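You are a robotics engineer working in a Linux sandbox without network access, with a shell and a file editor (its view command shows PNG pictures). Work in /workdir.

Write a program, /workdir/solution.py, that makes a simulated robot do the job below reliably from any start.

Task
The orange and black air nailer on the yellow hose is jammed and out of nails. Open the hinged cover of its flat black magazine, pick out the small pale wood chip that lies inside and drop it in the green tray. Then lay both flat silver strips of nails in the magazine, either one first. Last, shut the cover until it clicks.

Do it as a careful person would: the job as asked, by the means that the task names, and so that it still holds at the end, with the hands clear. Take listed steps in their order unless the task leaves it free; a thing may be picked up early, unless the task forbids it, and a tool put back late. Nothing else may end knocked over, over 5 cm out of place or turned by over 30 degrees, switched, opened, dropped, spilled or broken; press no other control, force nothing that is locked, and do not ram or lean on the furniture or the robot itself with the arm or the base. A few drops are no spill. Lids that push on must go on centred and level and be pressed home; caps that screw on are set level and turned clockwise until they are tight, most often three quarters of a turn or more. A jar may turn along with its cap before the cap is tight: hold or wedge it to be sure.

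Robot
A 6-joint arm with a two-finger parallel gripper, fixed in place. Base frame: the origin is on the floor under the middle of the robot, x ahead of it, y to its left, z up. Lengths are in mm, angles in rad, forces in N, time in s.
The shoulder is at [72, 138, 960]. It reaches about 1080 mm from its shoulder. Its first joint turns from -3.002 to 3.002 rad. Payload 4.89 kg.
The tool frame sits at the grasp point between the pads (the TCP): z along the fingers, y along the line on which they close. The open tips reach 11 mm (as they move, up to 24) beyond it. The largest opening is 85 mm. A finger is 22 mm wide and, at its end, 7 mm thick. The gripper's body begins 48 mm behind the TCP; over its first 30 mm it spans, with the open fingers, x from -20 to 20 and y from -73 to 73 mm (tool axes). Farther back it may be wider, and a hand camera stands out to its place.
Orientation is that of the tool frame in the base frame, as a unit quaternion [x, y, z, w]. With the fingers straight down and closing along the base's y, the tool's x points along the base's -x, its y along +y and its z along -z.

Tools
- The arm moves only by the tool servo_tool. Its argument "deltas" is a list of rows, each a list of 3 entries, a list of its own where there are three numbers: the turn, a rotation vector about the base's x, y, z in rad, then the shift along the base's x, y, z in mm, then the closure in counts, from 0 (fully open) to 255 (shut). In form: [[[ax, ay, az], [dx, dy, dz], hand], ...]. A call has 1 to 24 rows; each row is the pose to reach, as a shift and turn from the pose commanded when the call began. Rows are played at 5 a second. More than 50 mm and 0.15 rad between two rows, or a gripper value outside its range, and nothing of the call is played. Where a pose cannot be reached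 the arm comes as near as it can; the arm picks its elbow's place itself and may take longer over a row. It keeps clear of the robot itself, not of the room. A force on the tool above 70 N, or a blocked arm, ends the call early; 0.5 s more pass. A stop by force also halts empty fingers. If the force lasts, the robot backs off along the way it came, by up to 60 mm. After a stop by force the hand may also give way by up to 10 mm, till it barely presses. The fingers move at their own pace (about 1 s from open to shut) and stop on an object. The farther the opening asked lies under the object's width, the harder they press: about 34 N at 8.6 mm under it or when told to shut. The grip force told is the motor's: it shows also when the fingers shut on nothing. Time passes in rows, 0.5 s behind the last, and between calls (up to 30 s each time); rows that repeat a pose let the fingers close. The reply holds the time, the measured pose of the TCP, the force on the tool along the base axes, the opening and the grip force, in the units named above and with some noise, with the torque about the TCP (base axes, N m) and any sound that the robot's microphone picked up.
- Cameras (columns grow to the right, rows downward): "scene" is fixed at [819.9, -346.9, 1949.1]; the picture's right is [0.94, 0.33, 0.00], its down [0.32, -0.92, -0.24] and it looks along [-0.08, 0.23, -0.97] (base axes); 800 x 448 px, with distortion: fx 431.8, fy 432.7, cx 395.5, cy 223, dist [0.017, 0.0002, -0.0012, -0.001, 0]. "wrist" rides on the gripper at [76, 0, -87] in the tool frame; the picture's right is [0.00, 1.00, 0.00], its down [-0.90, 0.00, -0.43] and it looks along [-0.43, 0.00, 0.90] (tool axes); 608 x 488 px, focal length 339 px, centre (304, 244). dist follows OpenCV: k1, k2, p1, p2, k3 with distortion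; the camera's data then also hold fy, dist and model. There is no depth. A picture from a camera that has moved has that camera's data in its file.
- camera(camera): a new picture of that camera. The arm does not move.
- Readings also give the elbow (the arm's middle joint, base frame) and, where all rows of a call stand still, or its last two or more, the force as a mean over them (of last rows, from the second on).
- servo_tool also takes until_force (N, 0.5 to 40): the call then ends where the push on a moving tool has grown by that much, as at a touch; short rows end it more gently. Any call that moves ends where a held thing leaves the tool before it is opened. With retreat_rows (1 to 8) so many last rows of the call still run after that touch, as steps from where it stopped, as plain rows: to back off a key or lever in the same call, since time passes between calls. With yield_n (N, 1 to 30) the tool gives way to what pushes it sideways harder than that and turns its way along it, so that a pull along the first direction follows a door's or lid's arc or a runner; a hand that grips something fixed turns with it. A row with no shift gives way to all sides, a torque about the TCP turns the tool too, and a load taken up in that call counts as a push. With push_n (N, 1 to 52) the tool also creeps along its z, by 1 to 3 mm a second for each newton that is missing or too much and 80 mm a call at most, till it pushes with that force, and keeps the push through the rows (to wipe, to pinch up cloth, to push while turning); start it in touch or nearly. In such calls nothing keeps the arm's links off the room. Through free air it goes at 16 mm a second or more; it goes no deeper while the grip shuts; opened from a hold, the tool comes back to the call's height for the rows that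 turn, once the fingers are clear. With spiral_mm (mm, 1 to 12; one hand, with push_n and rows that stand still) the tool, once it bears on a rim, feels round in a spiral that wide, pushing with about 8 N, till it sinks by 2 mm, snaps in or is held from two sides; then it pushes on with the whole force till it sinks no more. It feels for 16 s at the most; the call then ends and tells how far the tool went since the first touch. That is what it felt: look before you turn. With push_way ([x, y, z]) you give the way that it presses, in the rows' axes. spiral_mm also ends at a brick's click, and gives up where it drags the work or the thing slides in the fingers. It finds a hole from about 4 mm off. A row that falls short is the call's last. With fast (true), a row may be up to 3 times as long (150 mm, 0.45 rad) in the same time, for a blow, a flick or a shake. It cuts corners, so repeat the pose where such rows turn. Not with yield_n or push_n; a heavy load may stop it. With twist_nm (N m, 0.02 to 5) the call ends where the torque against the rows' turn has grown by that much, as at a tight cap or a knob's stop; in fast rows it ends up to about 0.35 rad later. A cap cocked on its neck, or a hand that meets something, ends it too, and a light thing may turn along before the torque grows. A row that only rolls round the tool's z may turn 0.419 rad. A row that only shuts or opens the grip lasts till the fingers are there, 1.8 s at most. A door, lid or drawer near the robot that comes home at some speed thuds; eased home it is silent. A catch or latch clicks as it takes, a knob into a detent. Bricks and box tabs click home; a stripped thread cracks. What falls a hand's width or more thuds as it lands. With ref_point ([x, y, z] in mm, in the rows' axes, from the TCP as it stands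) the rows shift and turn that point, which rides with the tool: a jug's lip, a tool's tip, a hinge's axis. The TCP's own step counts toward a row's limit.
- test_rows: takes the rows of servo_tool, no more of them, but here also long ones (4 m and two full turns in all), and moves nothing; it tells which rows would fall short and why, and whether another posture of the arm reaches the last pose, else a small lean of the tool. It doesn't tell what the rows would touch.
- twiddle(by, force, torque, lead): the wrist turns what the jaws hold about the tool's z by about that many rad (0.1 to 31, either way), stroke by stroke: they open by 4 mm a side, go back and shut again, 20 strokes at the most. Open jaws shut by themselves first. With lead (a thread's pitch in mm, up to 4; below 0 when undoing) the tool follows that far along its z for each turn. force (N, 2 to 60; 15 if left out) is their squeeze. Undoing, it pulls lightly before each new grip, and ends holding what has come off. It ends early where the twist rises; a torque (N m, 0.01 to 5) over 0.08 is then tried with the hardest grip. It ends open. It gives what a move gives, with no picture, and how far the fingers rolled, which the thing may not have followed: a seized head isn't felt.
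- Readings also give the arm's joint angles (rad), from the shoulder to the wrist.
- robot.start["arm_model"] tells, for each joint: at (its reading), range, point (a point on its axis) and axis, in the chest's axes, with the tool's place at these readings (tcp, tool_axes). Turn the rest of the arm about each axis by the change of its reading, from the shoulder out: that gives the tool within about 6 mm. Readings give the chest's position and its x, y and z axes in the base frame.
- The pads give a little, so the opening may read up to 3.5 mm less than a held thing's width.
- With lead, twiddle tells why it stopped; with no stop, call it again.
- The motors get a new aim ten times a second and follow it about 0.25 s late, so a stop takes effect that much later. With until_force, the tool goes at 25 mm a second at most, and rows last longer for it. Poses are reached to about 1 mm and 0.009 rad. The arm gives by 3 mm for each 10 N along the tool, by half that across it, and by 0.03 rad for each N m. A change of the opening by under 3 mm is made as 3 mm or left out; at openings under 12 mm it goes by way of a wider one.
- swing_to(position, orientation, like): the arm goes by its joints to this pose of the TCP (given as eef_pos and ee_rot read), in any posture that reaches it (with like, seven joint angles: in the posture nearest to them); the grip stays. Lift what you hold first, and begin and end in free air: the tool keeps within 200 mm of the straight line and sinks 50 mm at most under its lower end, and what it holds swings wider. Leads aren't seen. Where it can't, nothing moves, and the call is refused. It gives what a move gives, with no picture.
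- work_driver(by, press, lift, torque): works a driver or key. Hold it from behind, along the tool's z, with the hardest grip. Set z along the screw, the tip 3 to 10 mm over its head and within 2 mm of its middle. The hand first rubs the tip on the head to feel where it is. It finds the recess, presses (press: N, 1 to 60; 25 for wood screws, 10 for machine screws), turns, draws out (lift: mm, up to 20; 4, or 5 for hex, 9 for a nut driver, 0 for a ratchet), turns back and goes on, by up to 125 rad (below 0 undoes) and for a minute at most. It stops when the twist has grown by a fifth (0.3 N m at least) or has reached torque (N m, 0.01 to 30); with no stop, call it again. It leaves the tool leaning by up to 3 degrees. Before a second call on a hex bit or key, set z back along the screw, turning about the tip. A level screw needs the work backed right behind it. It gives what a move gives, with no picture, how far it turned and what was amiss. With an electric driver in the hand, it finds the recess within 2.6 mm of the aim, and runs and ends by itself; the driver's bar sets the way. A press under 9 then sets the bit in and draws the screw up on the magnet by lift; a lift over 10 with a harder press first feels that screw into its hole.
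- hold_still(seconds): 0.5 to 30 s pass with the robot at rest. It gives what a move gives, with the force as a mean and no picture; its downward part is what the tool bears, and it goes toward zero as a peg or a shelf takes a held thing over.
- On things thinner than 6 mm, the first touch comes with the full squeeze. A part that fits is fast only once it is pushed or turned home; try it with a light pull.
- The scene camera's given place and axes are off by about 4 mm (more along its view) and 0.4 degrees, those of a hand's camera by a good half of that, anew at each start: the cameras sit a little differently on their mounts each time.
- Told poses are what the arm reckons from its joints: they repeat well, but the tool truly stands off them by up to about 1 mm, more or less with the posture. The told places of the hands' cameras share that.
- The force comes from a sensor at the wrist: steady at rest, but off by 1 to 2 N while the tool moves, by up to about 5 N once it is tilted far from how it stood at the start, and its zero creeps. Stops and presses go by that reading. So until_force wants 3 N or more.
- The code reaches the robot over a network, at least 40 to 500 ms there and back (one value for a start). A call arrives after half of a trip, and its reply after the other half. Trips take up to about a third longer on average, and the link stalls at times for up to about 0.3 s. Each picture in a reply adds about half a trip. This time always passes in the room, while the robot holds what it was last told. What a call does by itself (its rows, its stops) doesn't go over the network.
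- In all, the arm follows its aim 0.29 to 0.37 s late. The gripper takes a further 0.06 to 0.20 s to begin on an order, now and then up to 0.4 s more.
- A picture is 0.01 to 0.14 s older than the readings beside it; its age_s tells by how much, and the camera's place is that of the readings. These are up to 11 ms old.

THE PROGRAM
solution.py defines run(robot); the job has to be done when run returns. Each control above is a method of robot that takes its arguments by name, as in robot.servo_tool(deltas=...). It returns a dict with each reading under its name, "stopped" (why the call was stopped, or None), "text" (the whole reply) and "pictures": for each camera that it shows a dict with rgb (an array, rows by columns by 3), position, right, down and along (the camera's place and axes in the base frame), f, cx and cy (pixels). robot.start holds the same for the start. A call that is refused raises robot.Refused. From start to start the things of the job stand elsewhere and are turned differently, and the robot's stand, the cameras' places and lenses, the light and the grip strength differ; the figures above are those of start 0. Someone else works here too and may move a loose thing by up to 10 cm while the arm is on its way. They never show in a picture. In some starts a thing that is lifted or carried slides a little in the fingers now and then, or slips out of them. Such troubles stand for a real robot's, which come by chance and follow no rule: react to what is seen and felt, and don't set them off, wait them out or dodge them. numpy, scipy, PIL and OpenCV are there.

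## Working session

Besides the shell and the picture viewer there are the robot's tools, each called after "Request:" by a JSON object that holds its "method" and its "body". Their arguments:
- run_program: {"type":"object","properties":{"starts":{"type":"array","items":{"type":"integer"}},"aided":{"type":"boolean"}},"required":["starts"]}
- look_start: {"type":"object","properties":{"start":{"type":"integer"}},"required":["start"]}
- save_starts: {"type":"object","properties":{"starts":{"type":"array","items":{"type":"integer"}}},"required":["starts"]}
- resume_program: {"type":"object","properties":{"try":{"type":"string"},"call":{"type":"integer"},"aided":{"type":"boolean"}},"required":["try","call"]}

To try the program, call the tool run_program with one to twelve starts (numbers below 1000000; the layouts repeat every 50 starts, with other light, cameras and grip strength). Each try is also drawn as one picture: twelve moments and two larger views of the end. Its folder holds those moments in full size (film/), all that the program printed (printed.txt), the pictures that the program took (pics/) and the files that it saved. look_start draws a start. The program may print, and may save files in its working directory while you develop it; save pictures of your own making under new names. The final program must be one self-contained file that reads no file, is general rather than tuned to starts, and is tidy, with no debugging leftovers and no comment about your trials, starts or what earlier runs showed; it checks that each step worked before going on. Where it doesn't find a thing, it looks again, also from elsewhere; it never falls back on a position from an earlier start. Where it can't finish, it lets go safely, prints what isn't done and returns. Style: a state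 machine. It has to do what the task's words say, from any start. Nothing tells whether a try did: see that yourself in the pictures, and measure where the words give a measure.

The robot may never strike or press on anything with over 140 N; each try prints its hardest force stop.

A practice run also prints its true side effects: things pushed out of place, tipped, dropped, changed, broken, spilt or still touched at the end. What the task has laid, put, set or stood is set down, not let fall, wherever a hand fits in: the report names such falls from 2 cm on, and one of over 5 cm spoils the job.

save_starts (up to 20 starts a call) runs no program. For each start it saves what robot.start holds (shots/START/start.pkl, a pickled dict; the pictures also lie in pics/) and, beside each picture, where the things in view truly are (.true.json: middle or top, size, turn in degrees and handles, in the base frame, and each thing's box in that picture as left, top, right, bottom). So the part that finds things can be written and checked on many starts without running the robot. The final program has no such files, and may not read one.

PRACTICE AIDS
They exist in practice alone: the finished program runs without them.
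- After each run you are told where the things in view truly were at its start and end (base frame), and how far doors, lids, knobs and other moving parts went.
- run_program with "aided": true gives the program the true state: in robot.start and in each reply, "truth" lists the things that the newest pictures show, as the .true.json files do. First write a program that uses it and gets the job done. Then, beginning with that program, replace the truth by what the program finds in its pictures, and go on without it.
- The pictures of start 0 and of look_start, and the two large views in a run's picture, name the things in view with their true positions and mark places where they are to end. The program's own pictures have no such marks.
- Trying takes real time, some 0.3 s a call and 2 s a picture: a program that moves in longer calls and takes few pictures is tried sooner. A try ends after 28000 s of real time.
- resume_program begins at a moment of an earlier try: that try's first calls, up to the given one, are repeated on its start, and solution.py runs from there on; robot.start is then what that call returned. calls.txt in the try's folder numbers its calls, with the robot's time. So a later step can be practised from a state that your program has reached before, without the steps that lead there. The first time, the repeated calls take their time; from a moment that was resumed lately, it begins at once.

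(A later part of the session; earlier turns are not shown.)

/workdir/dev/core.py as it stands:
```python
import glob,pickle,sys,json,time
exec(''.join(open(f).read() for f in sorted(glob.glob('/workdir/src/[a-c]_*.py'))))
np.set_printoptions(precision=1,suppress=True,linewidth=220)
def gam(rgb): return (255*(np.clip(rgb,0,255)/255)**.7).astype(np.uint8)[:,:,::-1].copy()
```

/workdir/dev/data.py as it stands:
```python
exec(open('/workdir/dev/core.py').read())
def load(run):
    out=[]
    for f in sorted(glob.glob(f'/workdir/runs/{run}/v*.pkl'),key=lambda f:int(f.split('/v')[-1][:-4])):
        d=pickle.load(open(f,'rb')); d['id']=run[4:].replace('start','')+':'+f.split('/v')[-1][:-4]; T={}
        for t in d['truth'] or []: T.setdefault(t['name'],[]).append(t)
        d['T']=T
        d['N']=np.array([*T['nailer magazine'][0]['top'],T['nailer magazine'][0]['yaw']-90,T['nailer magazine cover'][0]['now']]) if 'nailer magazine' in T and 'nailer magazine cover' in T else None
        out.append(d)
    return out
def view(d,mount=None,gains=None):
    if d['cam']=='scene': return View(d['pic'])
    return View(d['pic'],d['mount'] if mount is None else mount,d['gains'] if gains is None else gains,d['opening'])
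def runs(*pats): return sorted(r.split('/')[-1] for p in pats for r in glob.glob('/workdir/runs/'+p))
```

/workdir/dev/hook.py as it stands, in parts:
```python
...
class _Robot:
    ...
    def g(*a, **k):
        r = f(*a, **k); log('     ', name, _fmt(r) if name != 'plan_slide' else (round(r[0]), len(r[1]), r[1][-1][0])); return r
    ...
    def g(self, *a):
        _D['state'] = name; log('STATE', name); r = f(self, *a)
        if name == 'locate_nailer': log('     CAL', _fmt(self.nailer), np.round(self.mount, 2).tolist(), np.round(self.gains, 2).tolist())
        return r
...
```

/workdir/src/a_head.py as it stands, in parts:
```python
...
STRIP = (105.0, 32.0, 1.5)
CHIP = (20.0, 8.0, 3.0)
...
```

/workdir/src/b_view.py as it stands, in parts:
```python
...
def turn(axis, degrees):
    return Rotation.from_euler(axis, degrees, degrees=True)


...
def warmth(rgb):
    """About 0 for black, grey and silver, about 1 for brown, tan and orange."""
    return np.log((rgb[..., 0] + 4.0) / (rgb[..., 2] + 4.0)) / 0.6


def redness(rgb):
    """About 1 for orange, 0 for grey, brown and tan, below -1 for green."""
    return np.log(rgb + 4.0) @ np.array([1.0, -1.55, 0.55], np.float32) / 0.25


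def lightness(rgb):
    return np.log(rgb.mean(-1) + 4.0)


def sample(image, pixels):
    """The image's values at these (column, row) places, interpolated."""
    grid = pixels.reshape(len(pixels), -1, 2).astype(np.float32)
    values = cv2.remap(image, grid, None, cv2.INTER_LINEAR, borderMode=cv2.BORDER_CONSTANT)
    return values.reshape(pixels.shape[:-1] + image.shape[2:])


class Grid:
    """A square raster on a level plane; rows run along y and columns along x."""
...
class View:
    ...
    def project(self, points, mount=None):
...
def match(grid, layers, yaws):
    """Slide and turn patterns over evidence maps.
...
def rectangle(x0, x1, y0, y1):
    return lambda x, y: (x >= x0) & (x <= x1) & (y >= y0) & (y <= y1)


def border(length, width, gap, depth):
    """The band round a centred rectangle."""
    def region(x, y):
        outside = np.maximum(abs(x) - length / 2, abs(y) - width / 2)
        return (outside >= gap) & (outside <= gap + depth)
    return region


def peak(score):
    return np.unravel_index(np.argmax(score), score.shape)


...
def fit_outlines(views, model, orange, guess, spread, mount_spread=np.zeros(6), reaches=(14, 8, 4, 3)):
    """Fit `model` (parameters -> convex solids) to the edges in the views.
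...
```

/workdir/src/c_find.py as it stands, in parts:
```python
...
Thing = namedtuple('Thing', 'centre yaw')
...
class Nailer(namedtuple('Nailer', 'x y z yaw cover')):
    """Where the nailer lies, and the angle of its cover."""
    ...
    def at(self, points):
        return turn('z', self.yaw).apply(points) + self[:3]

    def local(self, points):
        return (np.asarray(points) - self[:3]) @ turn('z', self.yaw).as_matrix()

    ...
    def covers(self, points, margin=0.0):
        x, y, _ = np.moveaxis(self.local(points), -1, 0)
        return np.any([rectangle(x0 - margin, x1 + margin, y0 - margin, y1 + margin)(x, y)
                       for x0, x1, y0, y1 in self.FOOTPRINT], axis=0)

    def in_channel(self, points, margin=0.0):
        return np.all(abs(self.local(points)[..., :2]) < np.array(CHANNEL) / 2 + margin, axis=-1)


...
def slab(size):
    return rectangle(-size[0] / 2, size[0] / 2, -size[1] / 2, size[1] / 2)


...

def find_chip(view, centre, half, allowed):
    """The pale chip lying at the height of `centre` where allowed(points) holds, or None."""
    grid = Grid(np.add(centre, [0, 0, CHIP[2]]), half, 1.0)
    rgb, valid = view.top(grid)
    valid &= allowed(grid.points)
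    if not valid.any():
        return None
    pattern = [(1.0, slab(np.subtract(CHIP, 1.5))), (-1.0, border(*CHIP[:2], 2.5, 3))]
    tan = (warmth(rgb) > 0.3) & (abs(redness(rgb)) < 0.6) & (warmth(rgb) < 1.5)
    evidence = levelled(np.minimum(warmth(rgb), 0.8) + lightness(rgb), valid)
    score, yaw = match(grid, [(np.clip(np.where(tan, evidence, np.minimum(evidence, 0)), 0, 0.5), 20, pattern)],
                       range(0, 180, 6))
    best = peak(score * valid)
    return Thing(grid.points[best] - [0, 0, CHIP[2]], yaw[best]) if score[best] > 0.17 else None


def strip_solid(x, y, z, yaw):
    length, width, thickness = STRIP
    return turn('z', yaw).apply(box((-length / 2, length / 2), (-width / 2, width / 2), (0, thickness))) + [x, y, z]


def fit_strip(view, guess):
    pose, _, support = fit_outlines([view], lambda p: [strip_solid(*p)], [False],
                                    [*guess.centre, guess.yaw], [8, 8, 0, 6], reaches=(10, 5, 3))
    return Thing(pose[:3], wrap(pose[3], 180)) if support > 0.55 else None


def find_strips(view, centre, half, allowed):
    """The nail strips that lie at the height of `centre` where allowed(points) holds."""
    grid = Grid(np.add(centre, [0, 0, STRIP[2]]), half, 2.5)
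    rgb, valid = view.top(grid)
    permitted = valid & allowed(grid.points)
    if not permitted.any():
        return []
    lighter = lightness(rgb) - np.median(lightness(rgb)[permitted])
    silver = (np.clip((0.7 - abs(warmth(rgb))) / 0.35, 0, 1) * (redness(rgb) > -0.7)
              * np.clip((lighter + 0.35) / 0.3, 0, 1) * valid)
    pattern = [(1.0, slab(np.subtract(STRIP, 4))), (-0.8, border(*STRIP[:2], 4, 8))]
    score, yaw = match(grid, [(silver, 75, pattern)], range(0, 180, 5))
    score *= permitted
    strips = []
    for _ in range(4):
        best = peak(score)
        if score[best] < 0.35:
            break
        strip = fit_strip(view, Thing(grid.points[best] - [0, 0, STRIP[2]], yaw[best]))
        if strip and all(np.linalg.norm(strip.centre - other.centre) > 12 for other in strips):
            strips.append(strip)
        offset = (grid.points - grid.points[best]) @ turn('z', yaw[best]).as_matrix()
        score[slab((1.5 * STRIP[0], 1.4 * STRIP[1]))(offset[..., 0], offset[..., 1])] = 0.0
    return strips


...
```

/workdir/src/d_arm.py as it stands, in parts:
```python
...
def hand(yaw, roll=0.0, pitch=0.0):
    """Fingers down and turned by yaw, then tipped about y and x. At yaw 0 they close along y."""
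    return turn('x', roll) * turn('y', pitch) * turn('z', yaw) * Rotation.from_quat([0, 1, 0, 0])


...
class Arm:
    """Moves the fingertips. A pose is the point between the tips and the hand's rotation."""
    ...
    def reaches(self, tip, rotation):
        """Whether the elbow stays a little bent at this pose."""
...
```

View /workdir/v/a.png

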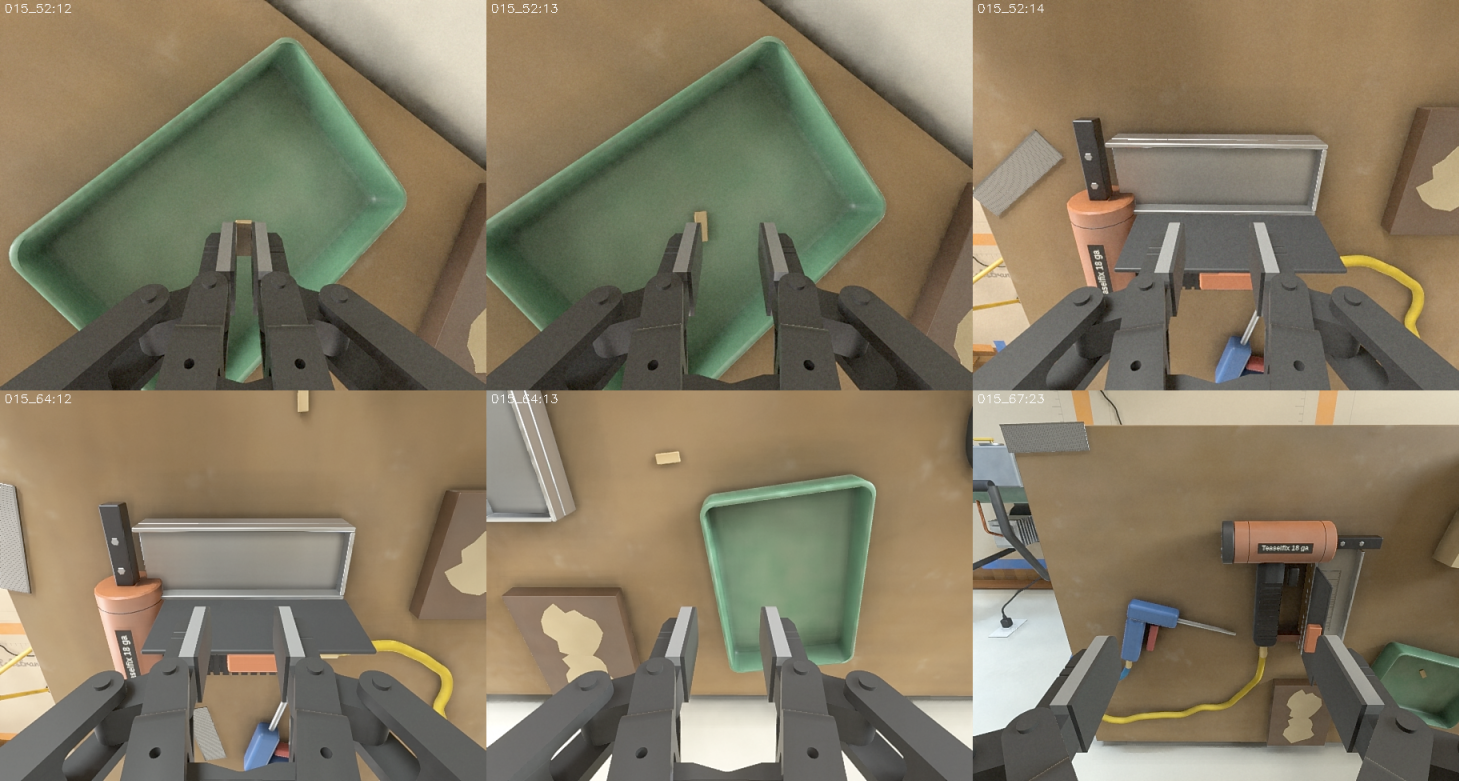

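```bash
cd /workdir; python - <<'E'
import re
s=open('src/c_find.py').read()
a=s.index('def find_chip'); b=s.index('def strip_solid')
s=s[:a]+'''def chip_contrast(view, centre, yaw):
    """How clearly a chip at this place stands out from what surrounds it, at the weakest side."""
    length, width, _ = CHIP
    grid = Grid(centre, 18, 0.5, yaw)
    rgb, valid = view.top(grid)
    paleness = np.minimum(warmth(rgb), 0.8) + lightness(rgb)
    levels = []
    for region in (rectangle(-length / 2 + 2, 0, -width / 2 + 1.5, width / 2 - 1.5),
                   rectangle(0, length / 2 - 2, -width / 2 + 1.5, width / 2 - 1.5),
                   rectangle(length / 2 + 3, length / 2 + 6, -3, 3), rectangle(-length / 2 - 6, -length / 2 - 3, -3, 3),
                   rectangle(-8, 8, width / 2 + 3, width / 2 + 6), rectangle(-8, 8, -width / 2 - 6, -width / 2 - 3)):
        cells = region(grid.x, grid.y) & valid
        levels.append(np.median(paleness[cells]) if cells.sum() > 12 else np.nan)
    if np.isnan(levels[:2]).any() or np.isnan(levels[2:]).sum() > 1:
        return 0.0
    return min(levels[:2]) - np.nanmax(levels[2:])


def find_chip(view, centre, half, allowed):
    """The pale chip lying at the height of `centre` where allowed(points) holds, or None."""
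    grid = Grid(np.add(centre, [0, 0, CHIP[2]]), half, 1.0)
    rgb, valid = view.top(grid)
    permitted = valid & allowed(grid.points)
    if not permitted.any():
        return None
    paleness = np.minimum(warmth(rgb), 0.8) + lightness(rgb)
    paler = paleness - cv2.medianBlur(np.clip(30 * paleness, 0, 255).astype(np.uint8), 31) / 30.0
    tan = valid & (warmth(rgb) > 0.2) & (warmth(rgb) < 1.5) & (abs(redness(rgb)) < 0.6)
    pattern = [(1.0, slab(np.subtract(CHIP, 1.5))), (-1.0, border(*CHIP[:2], 2.5, 3))]
    score, yaw = match(grid, [(np.clip(paler, 0, 0.5) * tan, 20, pattern)], range(0, 180, 6))
    score *= permitted
    chips = []
    for _ in range(5):
        best = peak(score)
        if score[best] > 0.1:
            chips.append((chip_contrast(view, grid.points[best], yaw[best]), grid.points[best], yaw[best], score[best]))
        score[np.linalg.norm(grid.points - grid.points[best], axis=-1) < 10] = 0.0
    DBG[:] = chips
    contrast, top, yaw, _ = max(chips, key=lambda chip: chip[0], default=(0.0, None, None, 0))
    return Thing(top - [0, 0, CHIP[2]], yaw) if contrast > 0.2 else None

DBG = []
'''+s[b:]
open('src/c_find.py','w').write(s)
E
cat > dev/test_chip.py <<'E'
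exec(open('dev/data.py').read())
true=pickle.load(open('dev/mounts.pkl','rb'))
tp=[];fp=[]
for r in runs(*sys.argv[1:]):
    D=load(r); m=true[r][:6] if r in true else None
    last=None
    for d in D:
        if d['cam']!='wrist' or d['state']=='locate_nailer': continue
        if d['N'] is not None: last=Nailer(*d['N'])
        if last is None or last.cover<80: continue
        v=view(d,m); c=d['T'].get('wood chip',[None])[0]
        tray=d['T'].get('sorting tray',[None])[0]
        for name,cen,half,al in (('ch',np.array(last[:3]),90,lambda p:last.in_channel(p,-2)),('bench',np.append(d['tip'][:2],880),220,lambda p:~last.covers(p))):
            if name=='ch' and d['state'] not in('pick_chip','check_strips','open_cover'): continue
            if name=='bench' and d['state'] not in('pick_chip','drop_chip','check_strips'): continue
            DBG[:]=[]; t=find_chip(v,cen,half,al)
            got=False
            for k in DBG:
                ok=c and np.linalg.norm(k[1][:2]-c['centre'][:2])<(4 if name=='ch' else 9)
                (tp if ok else fp).append((round(float(k[0]),2),round(float(k[3]),2),d['id'],name,last.local(k[1]).round().tolist())); got|=bool(ok)
            if c and not got and al(np.array(c['centre'])) and abs(c['centre'][2]-cen[2])<10 and abs(np.array(c['centre'])-cen)[:2].max()<half-10:
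                px=v.project(np.array([c['centre']],float))[0].astype(int)
                if 0<=px[0]<608 and 0<=px[1]<488 and v.clear[px[1],px[0]]: print('miss',d['id'],name,px)
print(len(tp),'true, lowest'); [print(' ',x) for x in sorted(tp)[:14]]
print(len(fp),'false, highest'); [print(' ',x) for x in sorted(fp)[::-1][:10]]
E
python dev/test_chip.py "014*" "015*"
```

```text
28 true, lowest
  (-1.13, 0.24, '67:13', 'bench', [163.0, 213.0, -17.0])
  (0.55, 0.48, '67:08', 'ch', [-1.0, 0.0, 3.0])
  (0.55, 0.49, '56:11', 'ch', [0.0, 2.0, 3.0])
  (0.59, 0.5, '67:09', 'ch', [0.0, 0.0, 3.0])
  (0.6, 0.5, '56:12', 'ch', [-1.0, 2.0, 3.0])
  (0.62, 0.49, '53:08', 'ch', [-1.0, 1.0, 3.0])
  (0.63, 0.5, '53:09', 'ch', [-1.0, 1.0, 3.0])
  (0.65, 0.5, '79:08', 'ch', [-2.0, 1.0, 3.0])
  (0.65, 0.5, '79:09', 'ch', [-1.0, 0.0, 3.0])
  (0.66, 0.5, '64:09', 'ch', [0.0, -1.0, 3.0])
  (0.67, 0.49, '52:08', 'ch', [1.0, 0.0, 3.0])
  (0.67, 0.5, '64:08', 'ch', [-1.0, 0.0, 3.0])
  (0.71, 0.5, '52:09', 'ch', [1.0, 1.0, 3.0])
  (0.75, 0.5, '67:10', 'ch', [0.0, 0.0, 3.0])
353 false, highest
  (0.39, 0.39, '64:13', 'bench', [45.0, 123.0, -17.0])
  (0.38, 0.41, '64:14', 'bench', [45.0, 123.0, -17.0])
  (0.37, 0.26, '64:12', 'bench', [45.0, 119.0, -17.0])
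  (0.12, 0.27, '52:19', 'bench', [-236.0, -44.0, -17.0])
  (0.12, 0.27, '52:17', 'bench', [-236.0, -45.0, -17.0])
  (0.04, 0.21, '67:21', 'bench', [194.0, 50.0, -17.0])
  (0.02, 0.31, '79:28', 'bench', [188.0, 47.0, -17.0])
  (0.02, 0.3, '52:25', 'bench', [-236.0, -45.0, -17.0])
  (0.02, 0.28, '52:15', 'bench', [-236.0, -44.0, -17.0])
  (0.02, 0.21, '56:12', 'bench', [-148.0, -104.0, -17.0])
```

```bash
cd /workdir; cat > dev/t11.py <<'E'
exec(open('dev/data.py').read())
d=load('015_start67')[12]; v=view(d); print(d['T']['wood chip'])
im=gam(v.rgb); im[v.clear<1]//=2
cv2.imwrite('v/a.png',im)
d=load('015_start67')[22]; v=view(d); print([ (t['centre'],t['yaw']) for t in d['T']['brad strip']], d['nailer'])
N=Nailer(*d['nailer']); c=np.array(d['T']['brad strip'][-1]['centre'],float)
for t in d['T']['brad strip']:
  c=np.array(t['centre'],float)
  for z in (880,N.bench):
    c[2]=z
    print(z,find_strips(v,c,150,lambda p:p[...,0]>0), fit_outlines([v], lambda p: [strip_solid(*p)], [False],[*c, t['yaw']+90], [8, 8, 0, 6], reaches=(10, 5, 3)))
E
python dev/t11.py; grep -A14 "PIC 23" runs/015_start67/log.txt | cut -c1-150
```

```text
[{'name': 'wood chip', 'centre': [977.0, 13.0, 885.0], 'size': [20.0, 8.0, 3.0], 'yaw': -147.0, 'tilt': 0, 'foot_top_z': [884.0, 887.0]}]
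[([594.0, -583.0, 881.0], -178.0), ([819.0, -201.0, 901.0], 90.0)] (np.float64(820.6151012354553), np.float64(-195.8093305584142), np.float64(904.7717822997972), np.float64(0.5522101647326723), np.float64(93.46833231502482))
880 [Thing(centre=array([ 595.3, -587.1,  880. ]), yaw=np.float64(-87.94993884890545))] (array([ 595.3, -587.1,  880. ,  -88. ]), array([ 1.1, -0.9, -0.5,  0.1,  0.3,  0.3]), np.float64(0.9622641509433962))
884.7717822997972 [Thing(centre=array([ 595.7, -584.7,  884.8]), yaw=np.float64(-88.03483118982672))] (array([ 595.7, -584.7,  884.8,  -88. ]), array([ 1.1, -0.9, -0.5,  0.1,  0.3,  0.3]), np.float64(0.9444444444444444))
880 [] (array([ 813.9, -199.6,  880. ,  180.8]), array([ 1.1, -0.9, -0.5,  0.1,  0.3,  0.3]), np.float64(0.8125))
884.7717822997972 [] (array([ 820. , -201.4,  884.8,  180.9]), array([ 1.1, -0.9, -0.5,  0.1,  0.3,  0.3]), np.float64(0.7419354838709677))
  PIC 23 wrist chip[977, 13, 885]@-147/0 cov93.1 strip[594, -583, 881]@-178/0 strip[819, -201, 901]@90/0 tray[998, 9, 897]@74/0
      track_nailer N[ 819.1 -197.3  904.8    0.4   93.7]
      find_strips []
  #79 t153 [-145.9   61.2  269.7] yaw0 F [ 1.2 -0.1 -0.3] w 85.2 g 0.1 
  PIC 24 wrist M[820, -196, 900]@0 chip[977, 13, 885]@-147/0 cov93.1 strip[594, -583, 881]@-178/0 strip[819, -201, 901]@90/0 tray[998, 9, 897]@74/0
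      track_nailer N[ 820.9 -195.4  904.8    0.5   93.3]
      find_strips []
  #81 t158 [-132.3 -370.3  270. ] yaw1 F [1.2 1.3 0.9] w 85.2 g 0.0 
  PIC 25 wrist cov93.1 strip[594, -583, 881]@-178/0 strip[819, -201, 901]@90/0 tray[998, 9, 897]@74/0
      track_nailer None
      find_strips []
  #83 t162 [  2.3  58.6 269.8] yaw0 F [-0.4  0.5  0. ] w 85.2 g 0.1 
  PIC 26 wrist M[820, -196, 900]@0 chip[977, 13, 885]@-147/0 cov93.1 strip[594, -583, 881]@-178/0 strip[819, -201, 901]@90/0 tray[998, 9, 897]@74/0
      track_nailer N[ 820.7 -196.5  904.8    0.5   91.6]
      find_strips []
```

View /workdir/v/a.png

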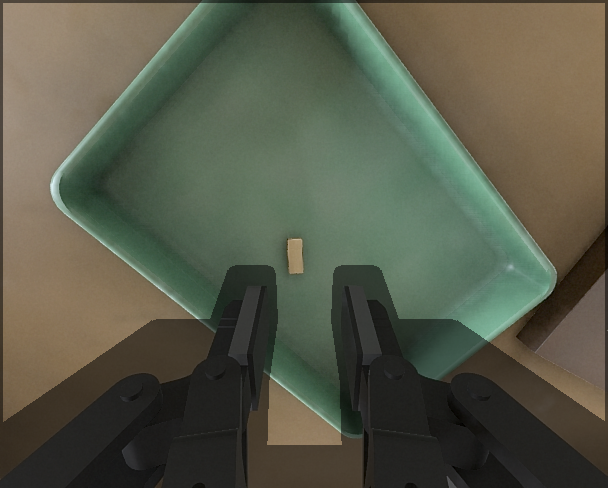

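```bash
cd /workdir; cat > dev/t11.py <<'E'
exec(open('dev/data.py').read())
true=pickle.load(open('dev/mounts.pkl','rb'))
rows=[]
for r in runs('014*','015*'):
    D=load(r); row=[]
    S=[d for d in D if d['state']=='pick_chip'][:1]+[d for d in D if d['state']=='check_strips']
    if len(S)<3: continue
    for d in S[:5]:
        v=view(d,true[r][:6]); N=Nailer(*d['N']); g=Grid(N.at([0,0,1.5]),90,0.5,N.yaw)
        rgb=sample(v.rgb,v.project(g.points))[110:250]
        m=np.median(rgb[40:100,60:300]); row.append(np.clip((rgb/m-1)*200+128,0,255).astype(np.uint8)[:,:,::-1])
    while len(row)<5: row.append(row[0]*0)
    rows.append(np.hstack(row))
cv2.imwrite('v/a.png',np.vstack(rows))
E
python dev/t11.py
```

```text
(no output)
```

View /workdir/v/a.png

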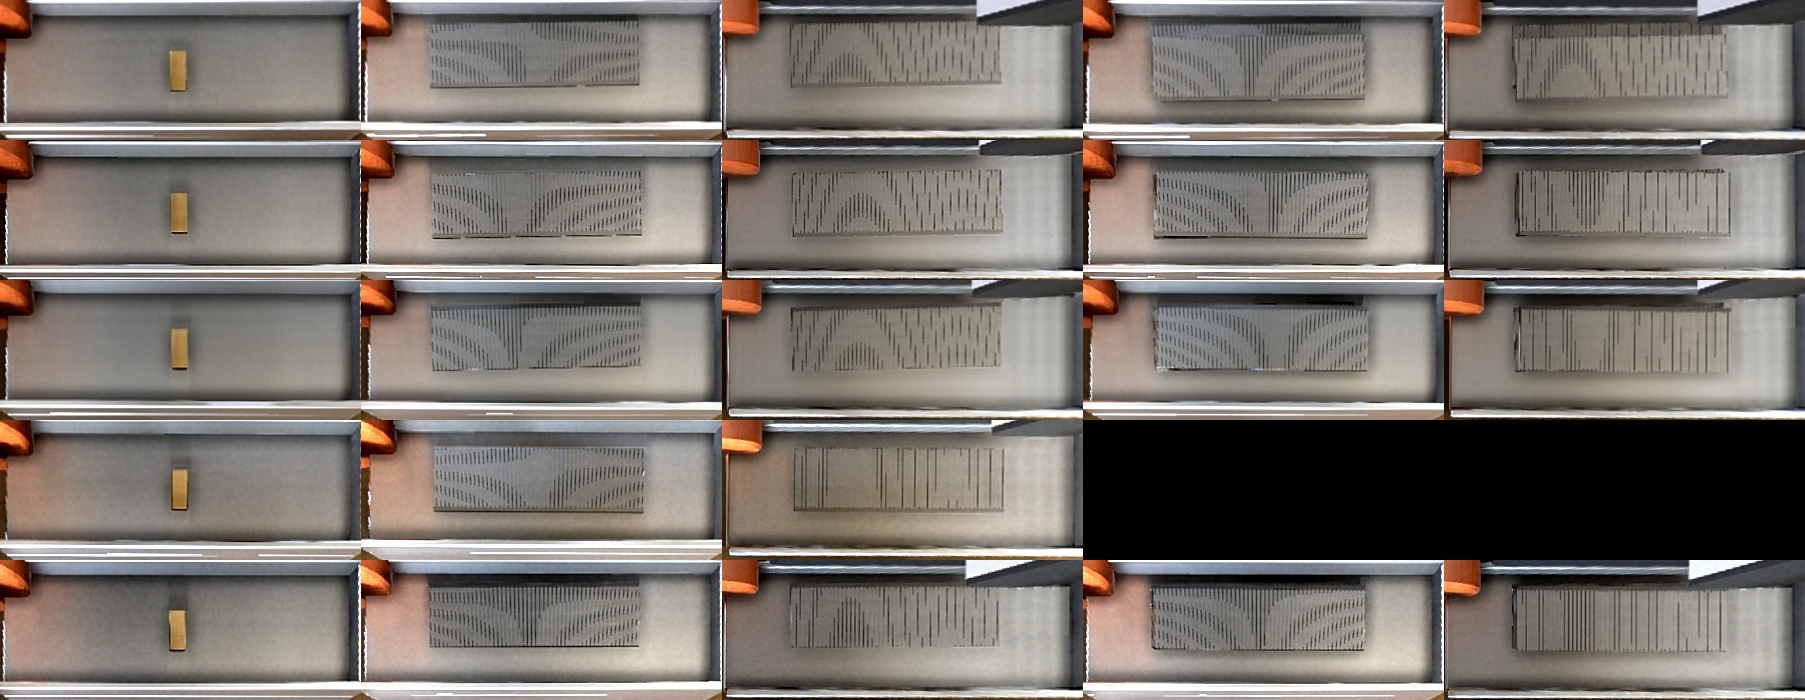

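```bash
cd /workdir; python - <<'E'
s=open('src/c_find.py').read()
s=s.replace('''def chip_contrast(view, centre, yaw):
    """How clearly a chip at this place stands out from what surrounds it, at the weakest side."""
    length, width, _ = CHIP
    grid = Grid(centre, 18, 0.5, yaw)
    rgb, valid = view.top(grid)
    paleness = np.minimum(warmth(rgb), 0.8) + lightness(rgb)
    levels = []
    for region in (rectangle(-length / 2 + 2, 0, -width / 2 + 1.5, width / 2 - 1.5),
                   rectangle(0, length / 2 - 2, -width / 2 + 1.5, width / 2 - 1.5),
                   rectangle(length / 2 + 3, length / 2 + 6, -3, 3), rectangle(-length / 2 - 6, -length / 2 - 3, -3, 3),
                   rectangle(-8, 8, width / 2 + 3, width / 2 + 6), rectangle(-8, 8, -width / 2 - 6, -width / 2 - 3)):
        cells = region(grid.x, grid.y) & valid
        levels.append(np.median(paleness[cells]) if cells.sum() > 12 else np.nan)
    if np.isnan(levels[:2]).any() or np.isnan(levels[2:]).sum() > 1:
        return 0.0
    return min(levels[:2]) - np.nanmax(levels[2:])
''','''def paleness(rgb):
    """Higher on the chip than on the magazine's floor, the bench or the tray."""
    return np.minimum(warmth(rgb), 0.8) + lightness(rgb)


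def chip_contrast(view, top, yaw):
    """By how much a chip with its top at this place is paler than all of its four sides."""
    grid = Grid(top, 18, 0.5, yaw)
    rgb, valid = view.top(grid)
    halves = (-8, 0, -2.5, 2.5), (0, 8, -2.5, 2.5)
    sides = (13, 16, -3, 3), (-16, -13, -3, 3), (-8, 8, 7, 10), (-8, 8, -10, -7)
    inner, outer = ([np.median(paleness(rgb[cells])) for part in parts
                     if (cells := rectangle(*part)(grid.x, grid.y) & valid).sum() > 12] for parts in (halves, sides))
    return min(inner) - max(outer) if len(inner) == 2 and len(outer) >= 3 else 0.0
''')
s=s.replace('''    paleness = np.minimum(warmth(rgb), 0.8) + lightness(rgb)
    paler = paleness - cv2.medianBlur(np.clip(30 * paleness, 0, 255).astype(np.uint8), 31) / 30.0
''','''    paler = paleness(rgb) - cv2.medianBlur(np.clip(30 * paleness(rgb), 0, 255).astype(np.uint8), 31) / 30.0
''')
s=s.replace('''    lighter = lightness(rgb) - np.median(lightness(rgb)[permitted])
''','''    brown = permitted & (warmth(rgb) > 0.6)
    lighter = lightness(rgb) - np.percentile(lightness(rgb)[brown if brown.any() else permitted], 35)
''')
s=s.replace('''        strip = fit_strip(view, Thing(grid.points[best] - [0, 0, STRIP[2]], yaw[best]))
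        if strip and all(np.linalg.norm(strip.centre - other.centre) > 12 for other in strips):
            strips.append(strip)
        offset = (grid.points - grid.points[best]) @ turn('z', yaw[best]).as_matrix()
        score[slab((1.5 * STRIP[0], 1.4 * STRIP[1]))(offset[..., 0], offset[..., 1])] = 0.0
    return strips
''','''        x, y, _ = np.moveaxis((grid.points - grid.points[best]) @ turn('z', yaw[best]).as_matrix(), -1, 0)
        score[slab((1.5 * STRIP[0], 1.4 * STRIP[1]))(x, y)] = 0.0
        on_bench = np.mean(brown[border(*STRIP[:2], 4, 8)(x, y)]) > 0.25
        strip = on_bench and fit_strip(view, Thing(grid.points[best] - [0, 0, STRIP[2]], yaw[best]))
        if strip and all(np.linalg.norm(strip.centre - other.centre) > 12 for other in strips):
            strips.append(strip)
    return strips


def nail_lines(view, grid):
    """Where the fine dark lines between nails show, running along the grid's y."""
    pixels = view.project(grid.points)
    light = cv2.blur(lightness(sample(view.rgb, pixels)), (1, 5))
    return cv2.morphologyEx(light, cv2.MORPH_BLACKHAT, np.ones((1, 7), np.uint8)) * (sample(view.clear, pixels) > 0.99)


def nails_in_channel(view, nailer):
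    """From where to where along the channel nails are seen, or None."""
    grid = Grid(nailer.at([0, 0, 2]), 76, 0.5, nailer.yaw)
    lines = nail_lines(view, grid)[abs(grid.y[:, 0]) < 15]
    profile = cv2.blur(np.percentile(lines, 90, axis=0)[None], (5, 1))[0]
    DBG[:] = [profile]
    lined = ndimage.binary_closing(profile > 0.06, np.ones(17), border_value=0)
    runs = [grid.x[0][run] for run in ndimage.find_objects(ndimage.label(lined)[0])]
    longest = max(runs, key=len, default=[0.0])
    return (longest[0], longest[-1]) if longest[-1] - longest[0] > 0.7 * STRIP[0] else None
''')
open('src/c_find.py','w').write(s)
E
cat > dev/test_lines.py <<'E'
exec(open('dev/data.py').read())
true=pickle.load(open('dev/mounts.pkl','rb'))
for r in runs(*sys.argv[1:]):
    D=load(r)
    S=[d for d in D if d['state']=='pick_chip'][:1]+[d for d in D if d['state']=='check_strips']
    for d in S:
        if d['N'] is None: continue
        v=view(d,true[r][:6] if r in true else None); N=Nailer(*d['N'])
        e=nails_in_channel(v,N); p=DBG[0]
        xs=sorted(round(N.local(t['centre'])[0]) for t in d['T'].get('brad strip',[]) if N.in_channel(t['centre']))
        print(d['id'],xs,e and np.array(e),'in',(np.percentile(p[70:234],[0,10,50])*100).round(),'out',(np.percentile(np.r_[p[8:25],p[-25:-8]],[50,100])*100).round())
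E
python dev/test_lines.py "014*" "015*"; python -V
```

```text
53:09 [] None in [0. 0. 1.] out [1. 1.]
53:21 [-3] None in [ 1.  2. 10.] out [1. 1.]
53:22 [-3] [-57.   48.5] in [1. 5. 9.] out [1. 1.]
53:31 [-2, -1] [-57.   51.5] in [ 6.  9. 11.] out [1. 1.]
53:32 [-2, -1] [-57.  51.] in [ 1.  7. 11.] out [1. 1.]
52:09 [] None in [0. 1. 2.] out [2. 3.]
56:12 [] None in [0. 0. 1.] out [1. 1.]
56:24 [-2] [-55.5  50.5] in [ 1.  8. 19.] out [1. 1.]
56:25 [-2] [-56.5  49.5] in [ 3. 12. 16.] out [1. 2.]
56:31 [-2, 0] [-56.  54.] in [ 2. 12. 17.] out [1. 1.]
56:32 [-2, 0] [-56.   53.5] in [ 1.  3. 11.] out [1. 2.]
64:09 [] None in [0. 0. 0.] out [1. 1.]
64:25 [-3] [-55.5  50. ] in [ 1.  7. 13.] out [1. 1.]
64:26 [-3] [-56.5  49. ] in [ 5. 10. 12.] out [0. 1.]
64:32 [-3, -1] [-55.5  54. ] in [ 1.  8. 13.] out [1. 1.]
64:33 [-3, -1] None in [1. 1. 7.] out [0. 1.]
67:09 [] None in [0. 1. 1.] out [1. 2.]
67:21 [-1] None in [ 2.  2. 14.] out [1. 2.]
67:22 [-1] None in [1. 1. 3.] out [1. 2.]
79:09 [] None in [0. 1. 1.] out [1. 2.]
79:21 [-3] [-56.5  49.5] in [ 7. 13. 16.] out [1. 1.]
79:22 [-3] [-54.5  48. ] in [ 2.  3. 14.] out [1. 2.]
79:28 [-3, -1] [-56.5  52. ] in [ 4. 12. 15.] out [1. 2.]
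79:29 [-3, -1] [-31.   48.5] in [1. 2. 6.] out [1. 2.]
Python 3.13.15
```

```bash
cd /workdir; cat > dev/t11.py <<'E'
exec(open('dev/core.py').read()); exec(open('src/d_arm.py').read())
class R: pass
for k in range(30):
    st=pickle.load(open(f'shots/{k}/start.pkl','rb')); r=R(); r.start=st; a=Arm(r); a.gap=60
    f=[x for x in glob.glob(f'shots/{k}/**/*scene*.true.json',recursive=True)][0]; T=json.load(open(f)); T=T if isinstance(T,list) else T.get('things',T)
    M=[t for t in T if t['name']=='nailer magazine'][0]['top']
    out=[]
    for t in T:
        if t['name'] in('brad strip','sorting tray'):
            c=np.array(t['centre'],float); d=c-a.base; u=d*[1,1,0]/np.hypot(*d[:2])
            m=max([e for e in range(-300,500,10) if a.reaches(c+e*u,hand(0))],default=-999)
            out.append(f"{t['name'][:2]}{(c-M)[:2].astype(int)}@{t['yaw']:.0f} m{m}")
    print(k,a.base[:2].round(),M[:2],*out)
E
python dev/t11.py
```

```text
0 [60.  0.] [820.0, -198.0] so[255 237]@-33 m-130 br[ -52 -248]@-166 m50 br[-180 -223]@126 m170
1 [60.  0.] [820.0, -148.0] so[252 198]@-165 m-130 br[-218 -237]@-167 m230 br[ -81 -256]@79 m100
2 [60.  0.] [870.0, -198.0] so[207 246]@160 m-130 br[-193   -9]@128 m240 br[-170 -257]@-90 m100
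3 [60. -0.] [770.0, -198.0] so[ 86 181]@5 m90 br[-169 -257]@146 m180 br[-201  -85]@97 m310
4 [60.  0.] [870.0, -148.0] so[204 227]@126 m-130 br[ -71 -203]@103 m70 br[-195 -144]@-84 m210
5 [60.  0.] [820.0, -148.0] so[143 225]@74 m-20 br[-191 -120]@150 m260 br[-213 -322]@7 m170
6 [60.  0.] [570.0, -298.0] so[282 223]@72 m90 br[-196  -86]@113 m390 br[ -93 -292]@92 m170
7 [60. -0.] [570.0, -398.0] so[255 223]@-144 m100 br[-130 -217]@91 m170 br[-206 -136]@-15 m280
8 [60. -0.] [820.0, -198.0] so[260 230]@88 m-130 br[-187  -87]@-141 m250 br[-191 -257]@-39 m160
9 [60.  0.] [820.0, -98.0] so[248 197]@97 m-130 br[-203  -67]@-47 m310 br[-211 -316]@-177 m200
10 [60. -0.] [770.0, -148.0] so[217 191]@-90 m-40 br[-195 -134]@39 m300 br[ -86 -274]@120 m140
11 [60. -0.] [770.0, -148.0] so[140 198]@-75 m30 br[-106 -256]@-129 m160 br[-198 -104]@-32 m320
12 [60. -0.] [820.0, -98.0] so[171 225]@-146 m-50 br[-198  -95]@13 m300 br[-138 -289]@87 m160
13 [60.  0.] [770.0, -198.0] so[159 239]@-155 m20 br[-201 -104]@174 m300 br[ -87 -231]@-167 m130
14 [60.  0.] [820.0, -198.0] so[165 234]@-172 m-40 br[-220   12]@-12 m320 br[ -49 -260]@-168 m40
15 [60.  0.] [820.0, -198.0] so[163 253]@-2 m-40 br[-191  -80]@-141 m260 br[-162 -234]@-44 m150
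16 [60. -0.] [820.0, -148.0] so[137 171]@-166 m-10 br[-170 -212]@-88 m200 br[-136 -274]@89 m140
17 [60. -0.] [820.0, -198.0] so[178 207]@74 m-50 br[-226 -385]@-178 m100 br[-210 -116]@154 m260
18 [60.  0.] [820.0, -198.0] so[209 205]@11 m-80 br[ -71 -235]@-85 m80 br[-219 -138]@177 m250
19 [60.  0.] [770.0, -198.0] so[150 182]@178 m30 br[ -69 -255]@14 m110 br[-205 -180]@30 m260
20 [60.  0.] [870.0, -198.0] so[191 200]@80 m-110 br[-196  -78]@137 m220 br[-141 -272]@-52 m70
21 [60.  0.] [770.0, -148.0] so[111 239]@-172 m60 br[-198 -130]@53 m310 br[-170 -257]@-90 m220
22 [60.  0.] [870.0, -148.0] so[183 217]@-105 m-110 br[-198 -186]@-45 m190 br[-122 -258]@-87 m90
23 [60.  0.] [820.0, -148.0] so[184 204]@-139 m-60 br[-123 -258]@62 m130 br[ -31 -265]@2 m50
24 [60.  0.] [770.0, -198.0] so[183 206]@157 m-10 br[-201 -125]@109 m290 br[-140 -275]@-89 m150
25 [60.  0.] [820.0, -148.0] so[133 222]@120 m-10 br[-208 -173]@-171 m250 br[ -92 -276]@67 m100
26 [60.  0.] [770.0, -98.0] so[206 214]@98 m-40 br[-169 -187]@3 m280 br[ -58 -259]@-158 m150
27 [60.  0.] [870.0, -148.0] so[119 227]@12 m-50 br[-203 -152]@4 m210 br[-170 -257]@-90 m130
28 [60.  0.] [820.0, -148.0] so[218 216]@98 m-90 br[-126 -269]@137 m130 br[-188  -33]@-147 m290
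29 [60.  0.] [820.0, -98.0] so[126 224]@12 m-10 br[-121 -209]@-108 m180 br[-170 -257]@-90 m200
```

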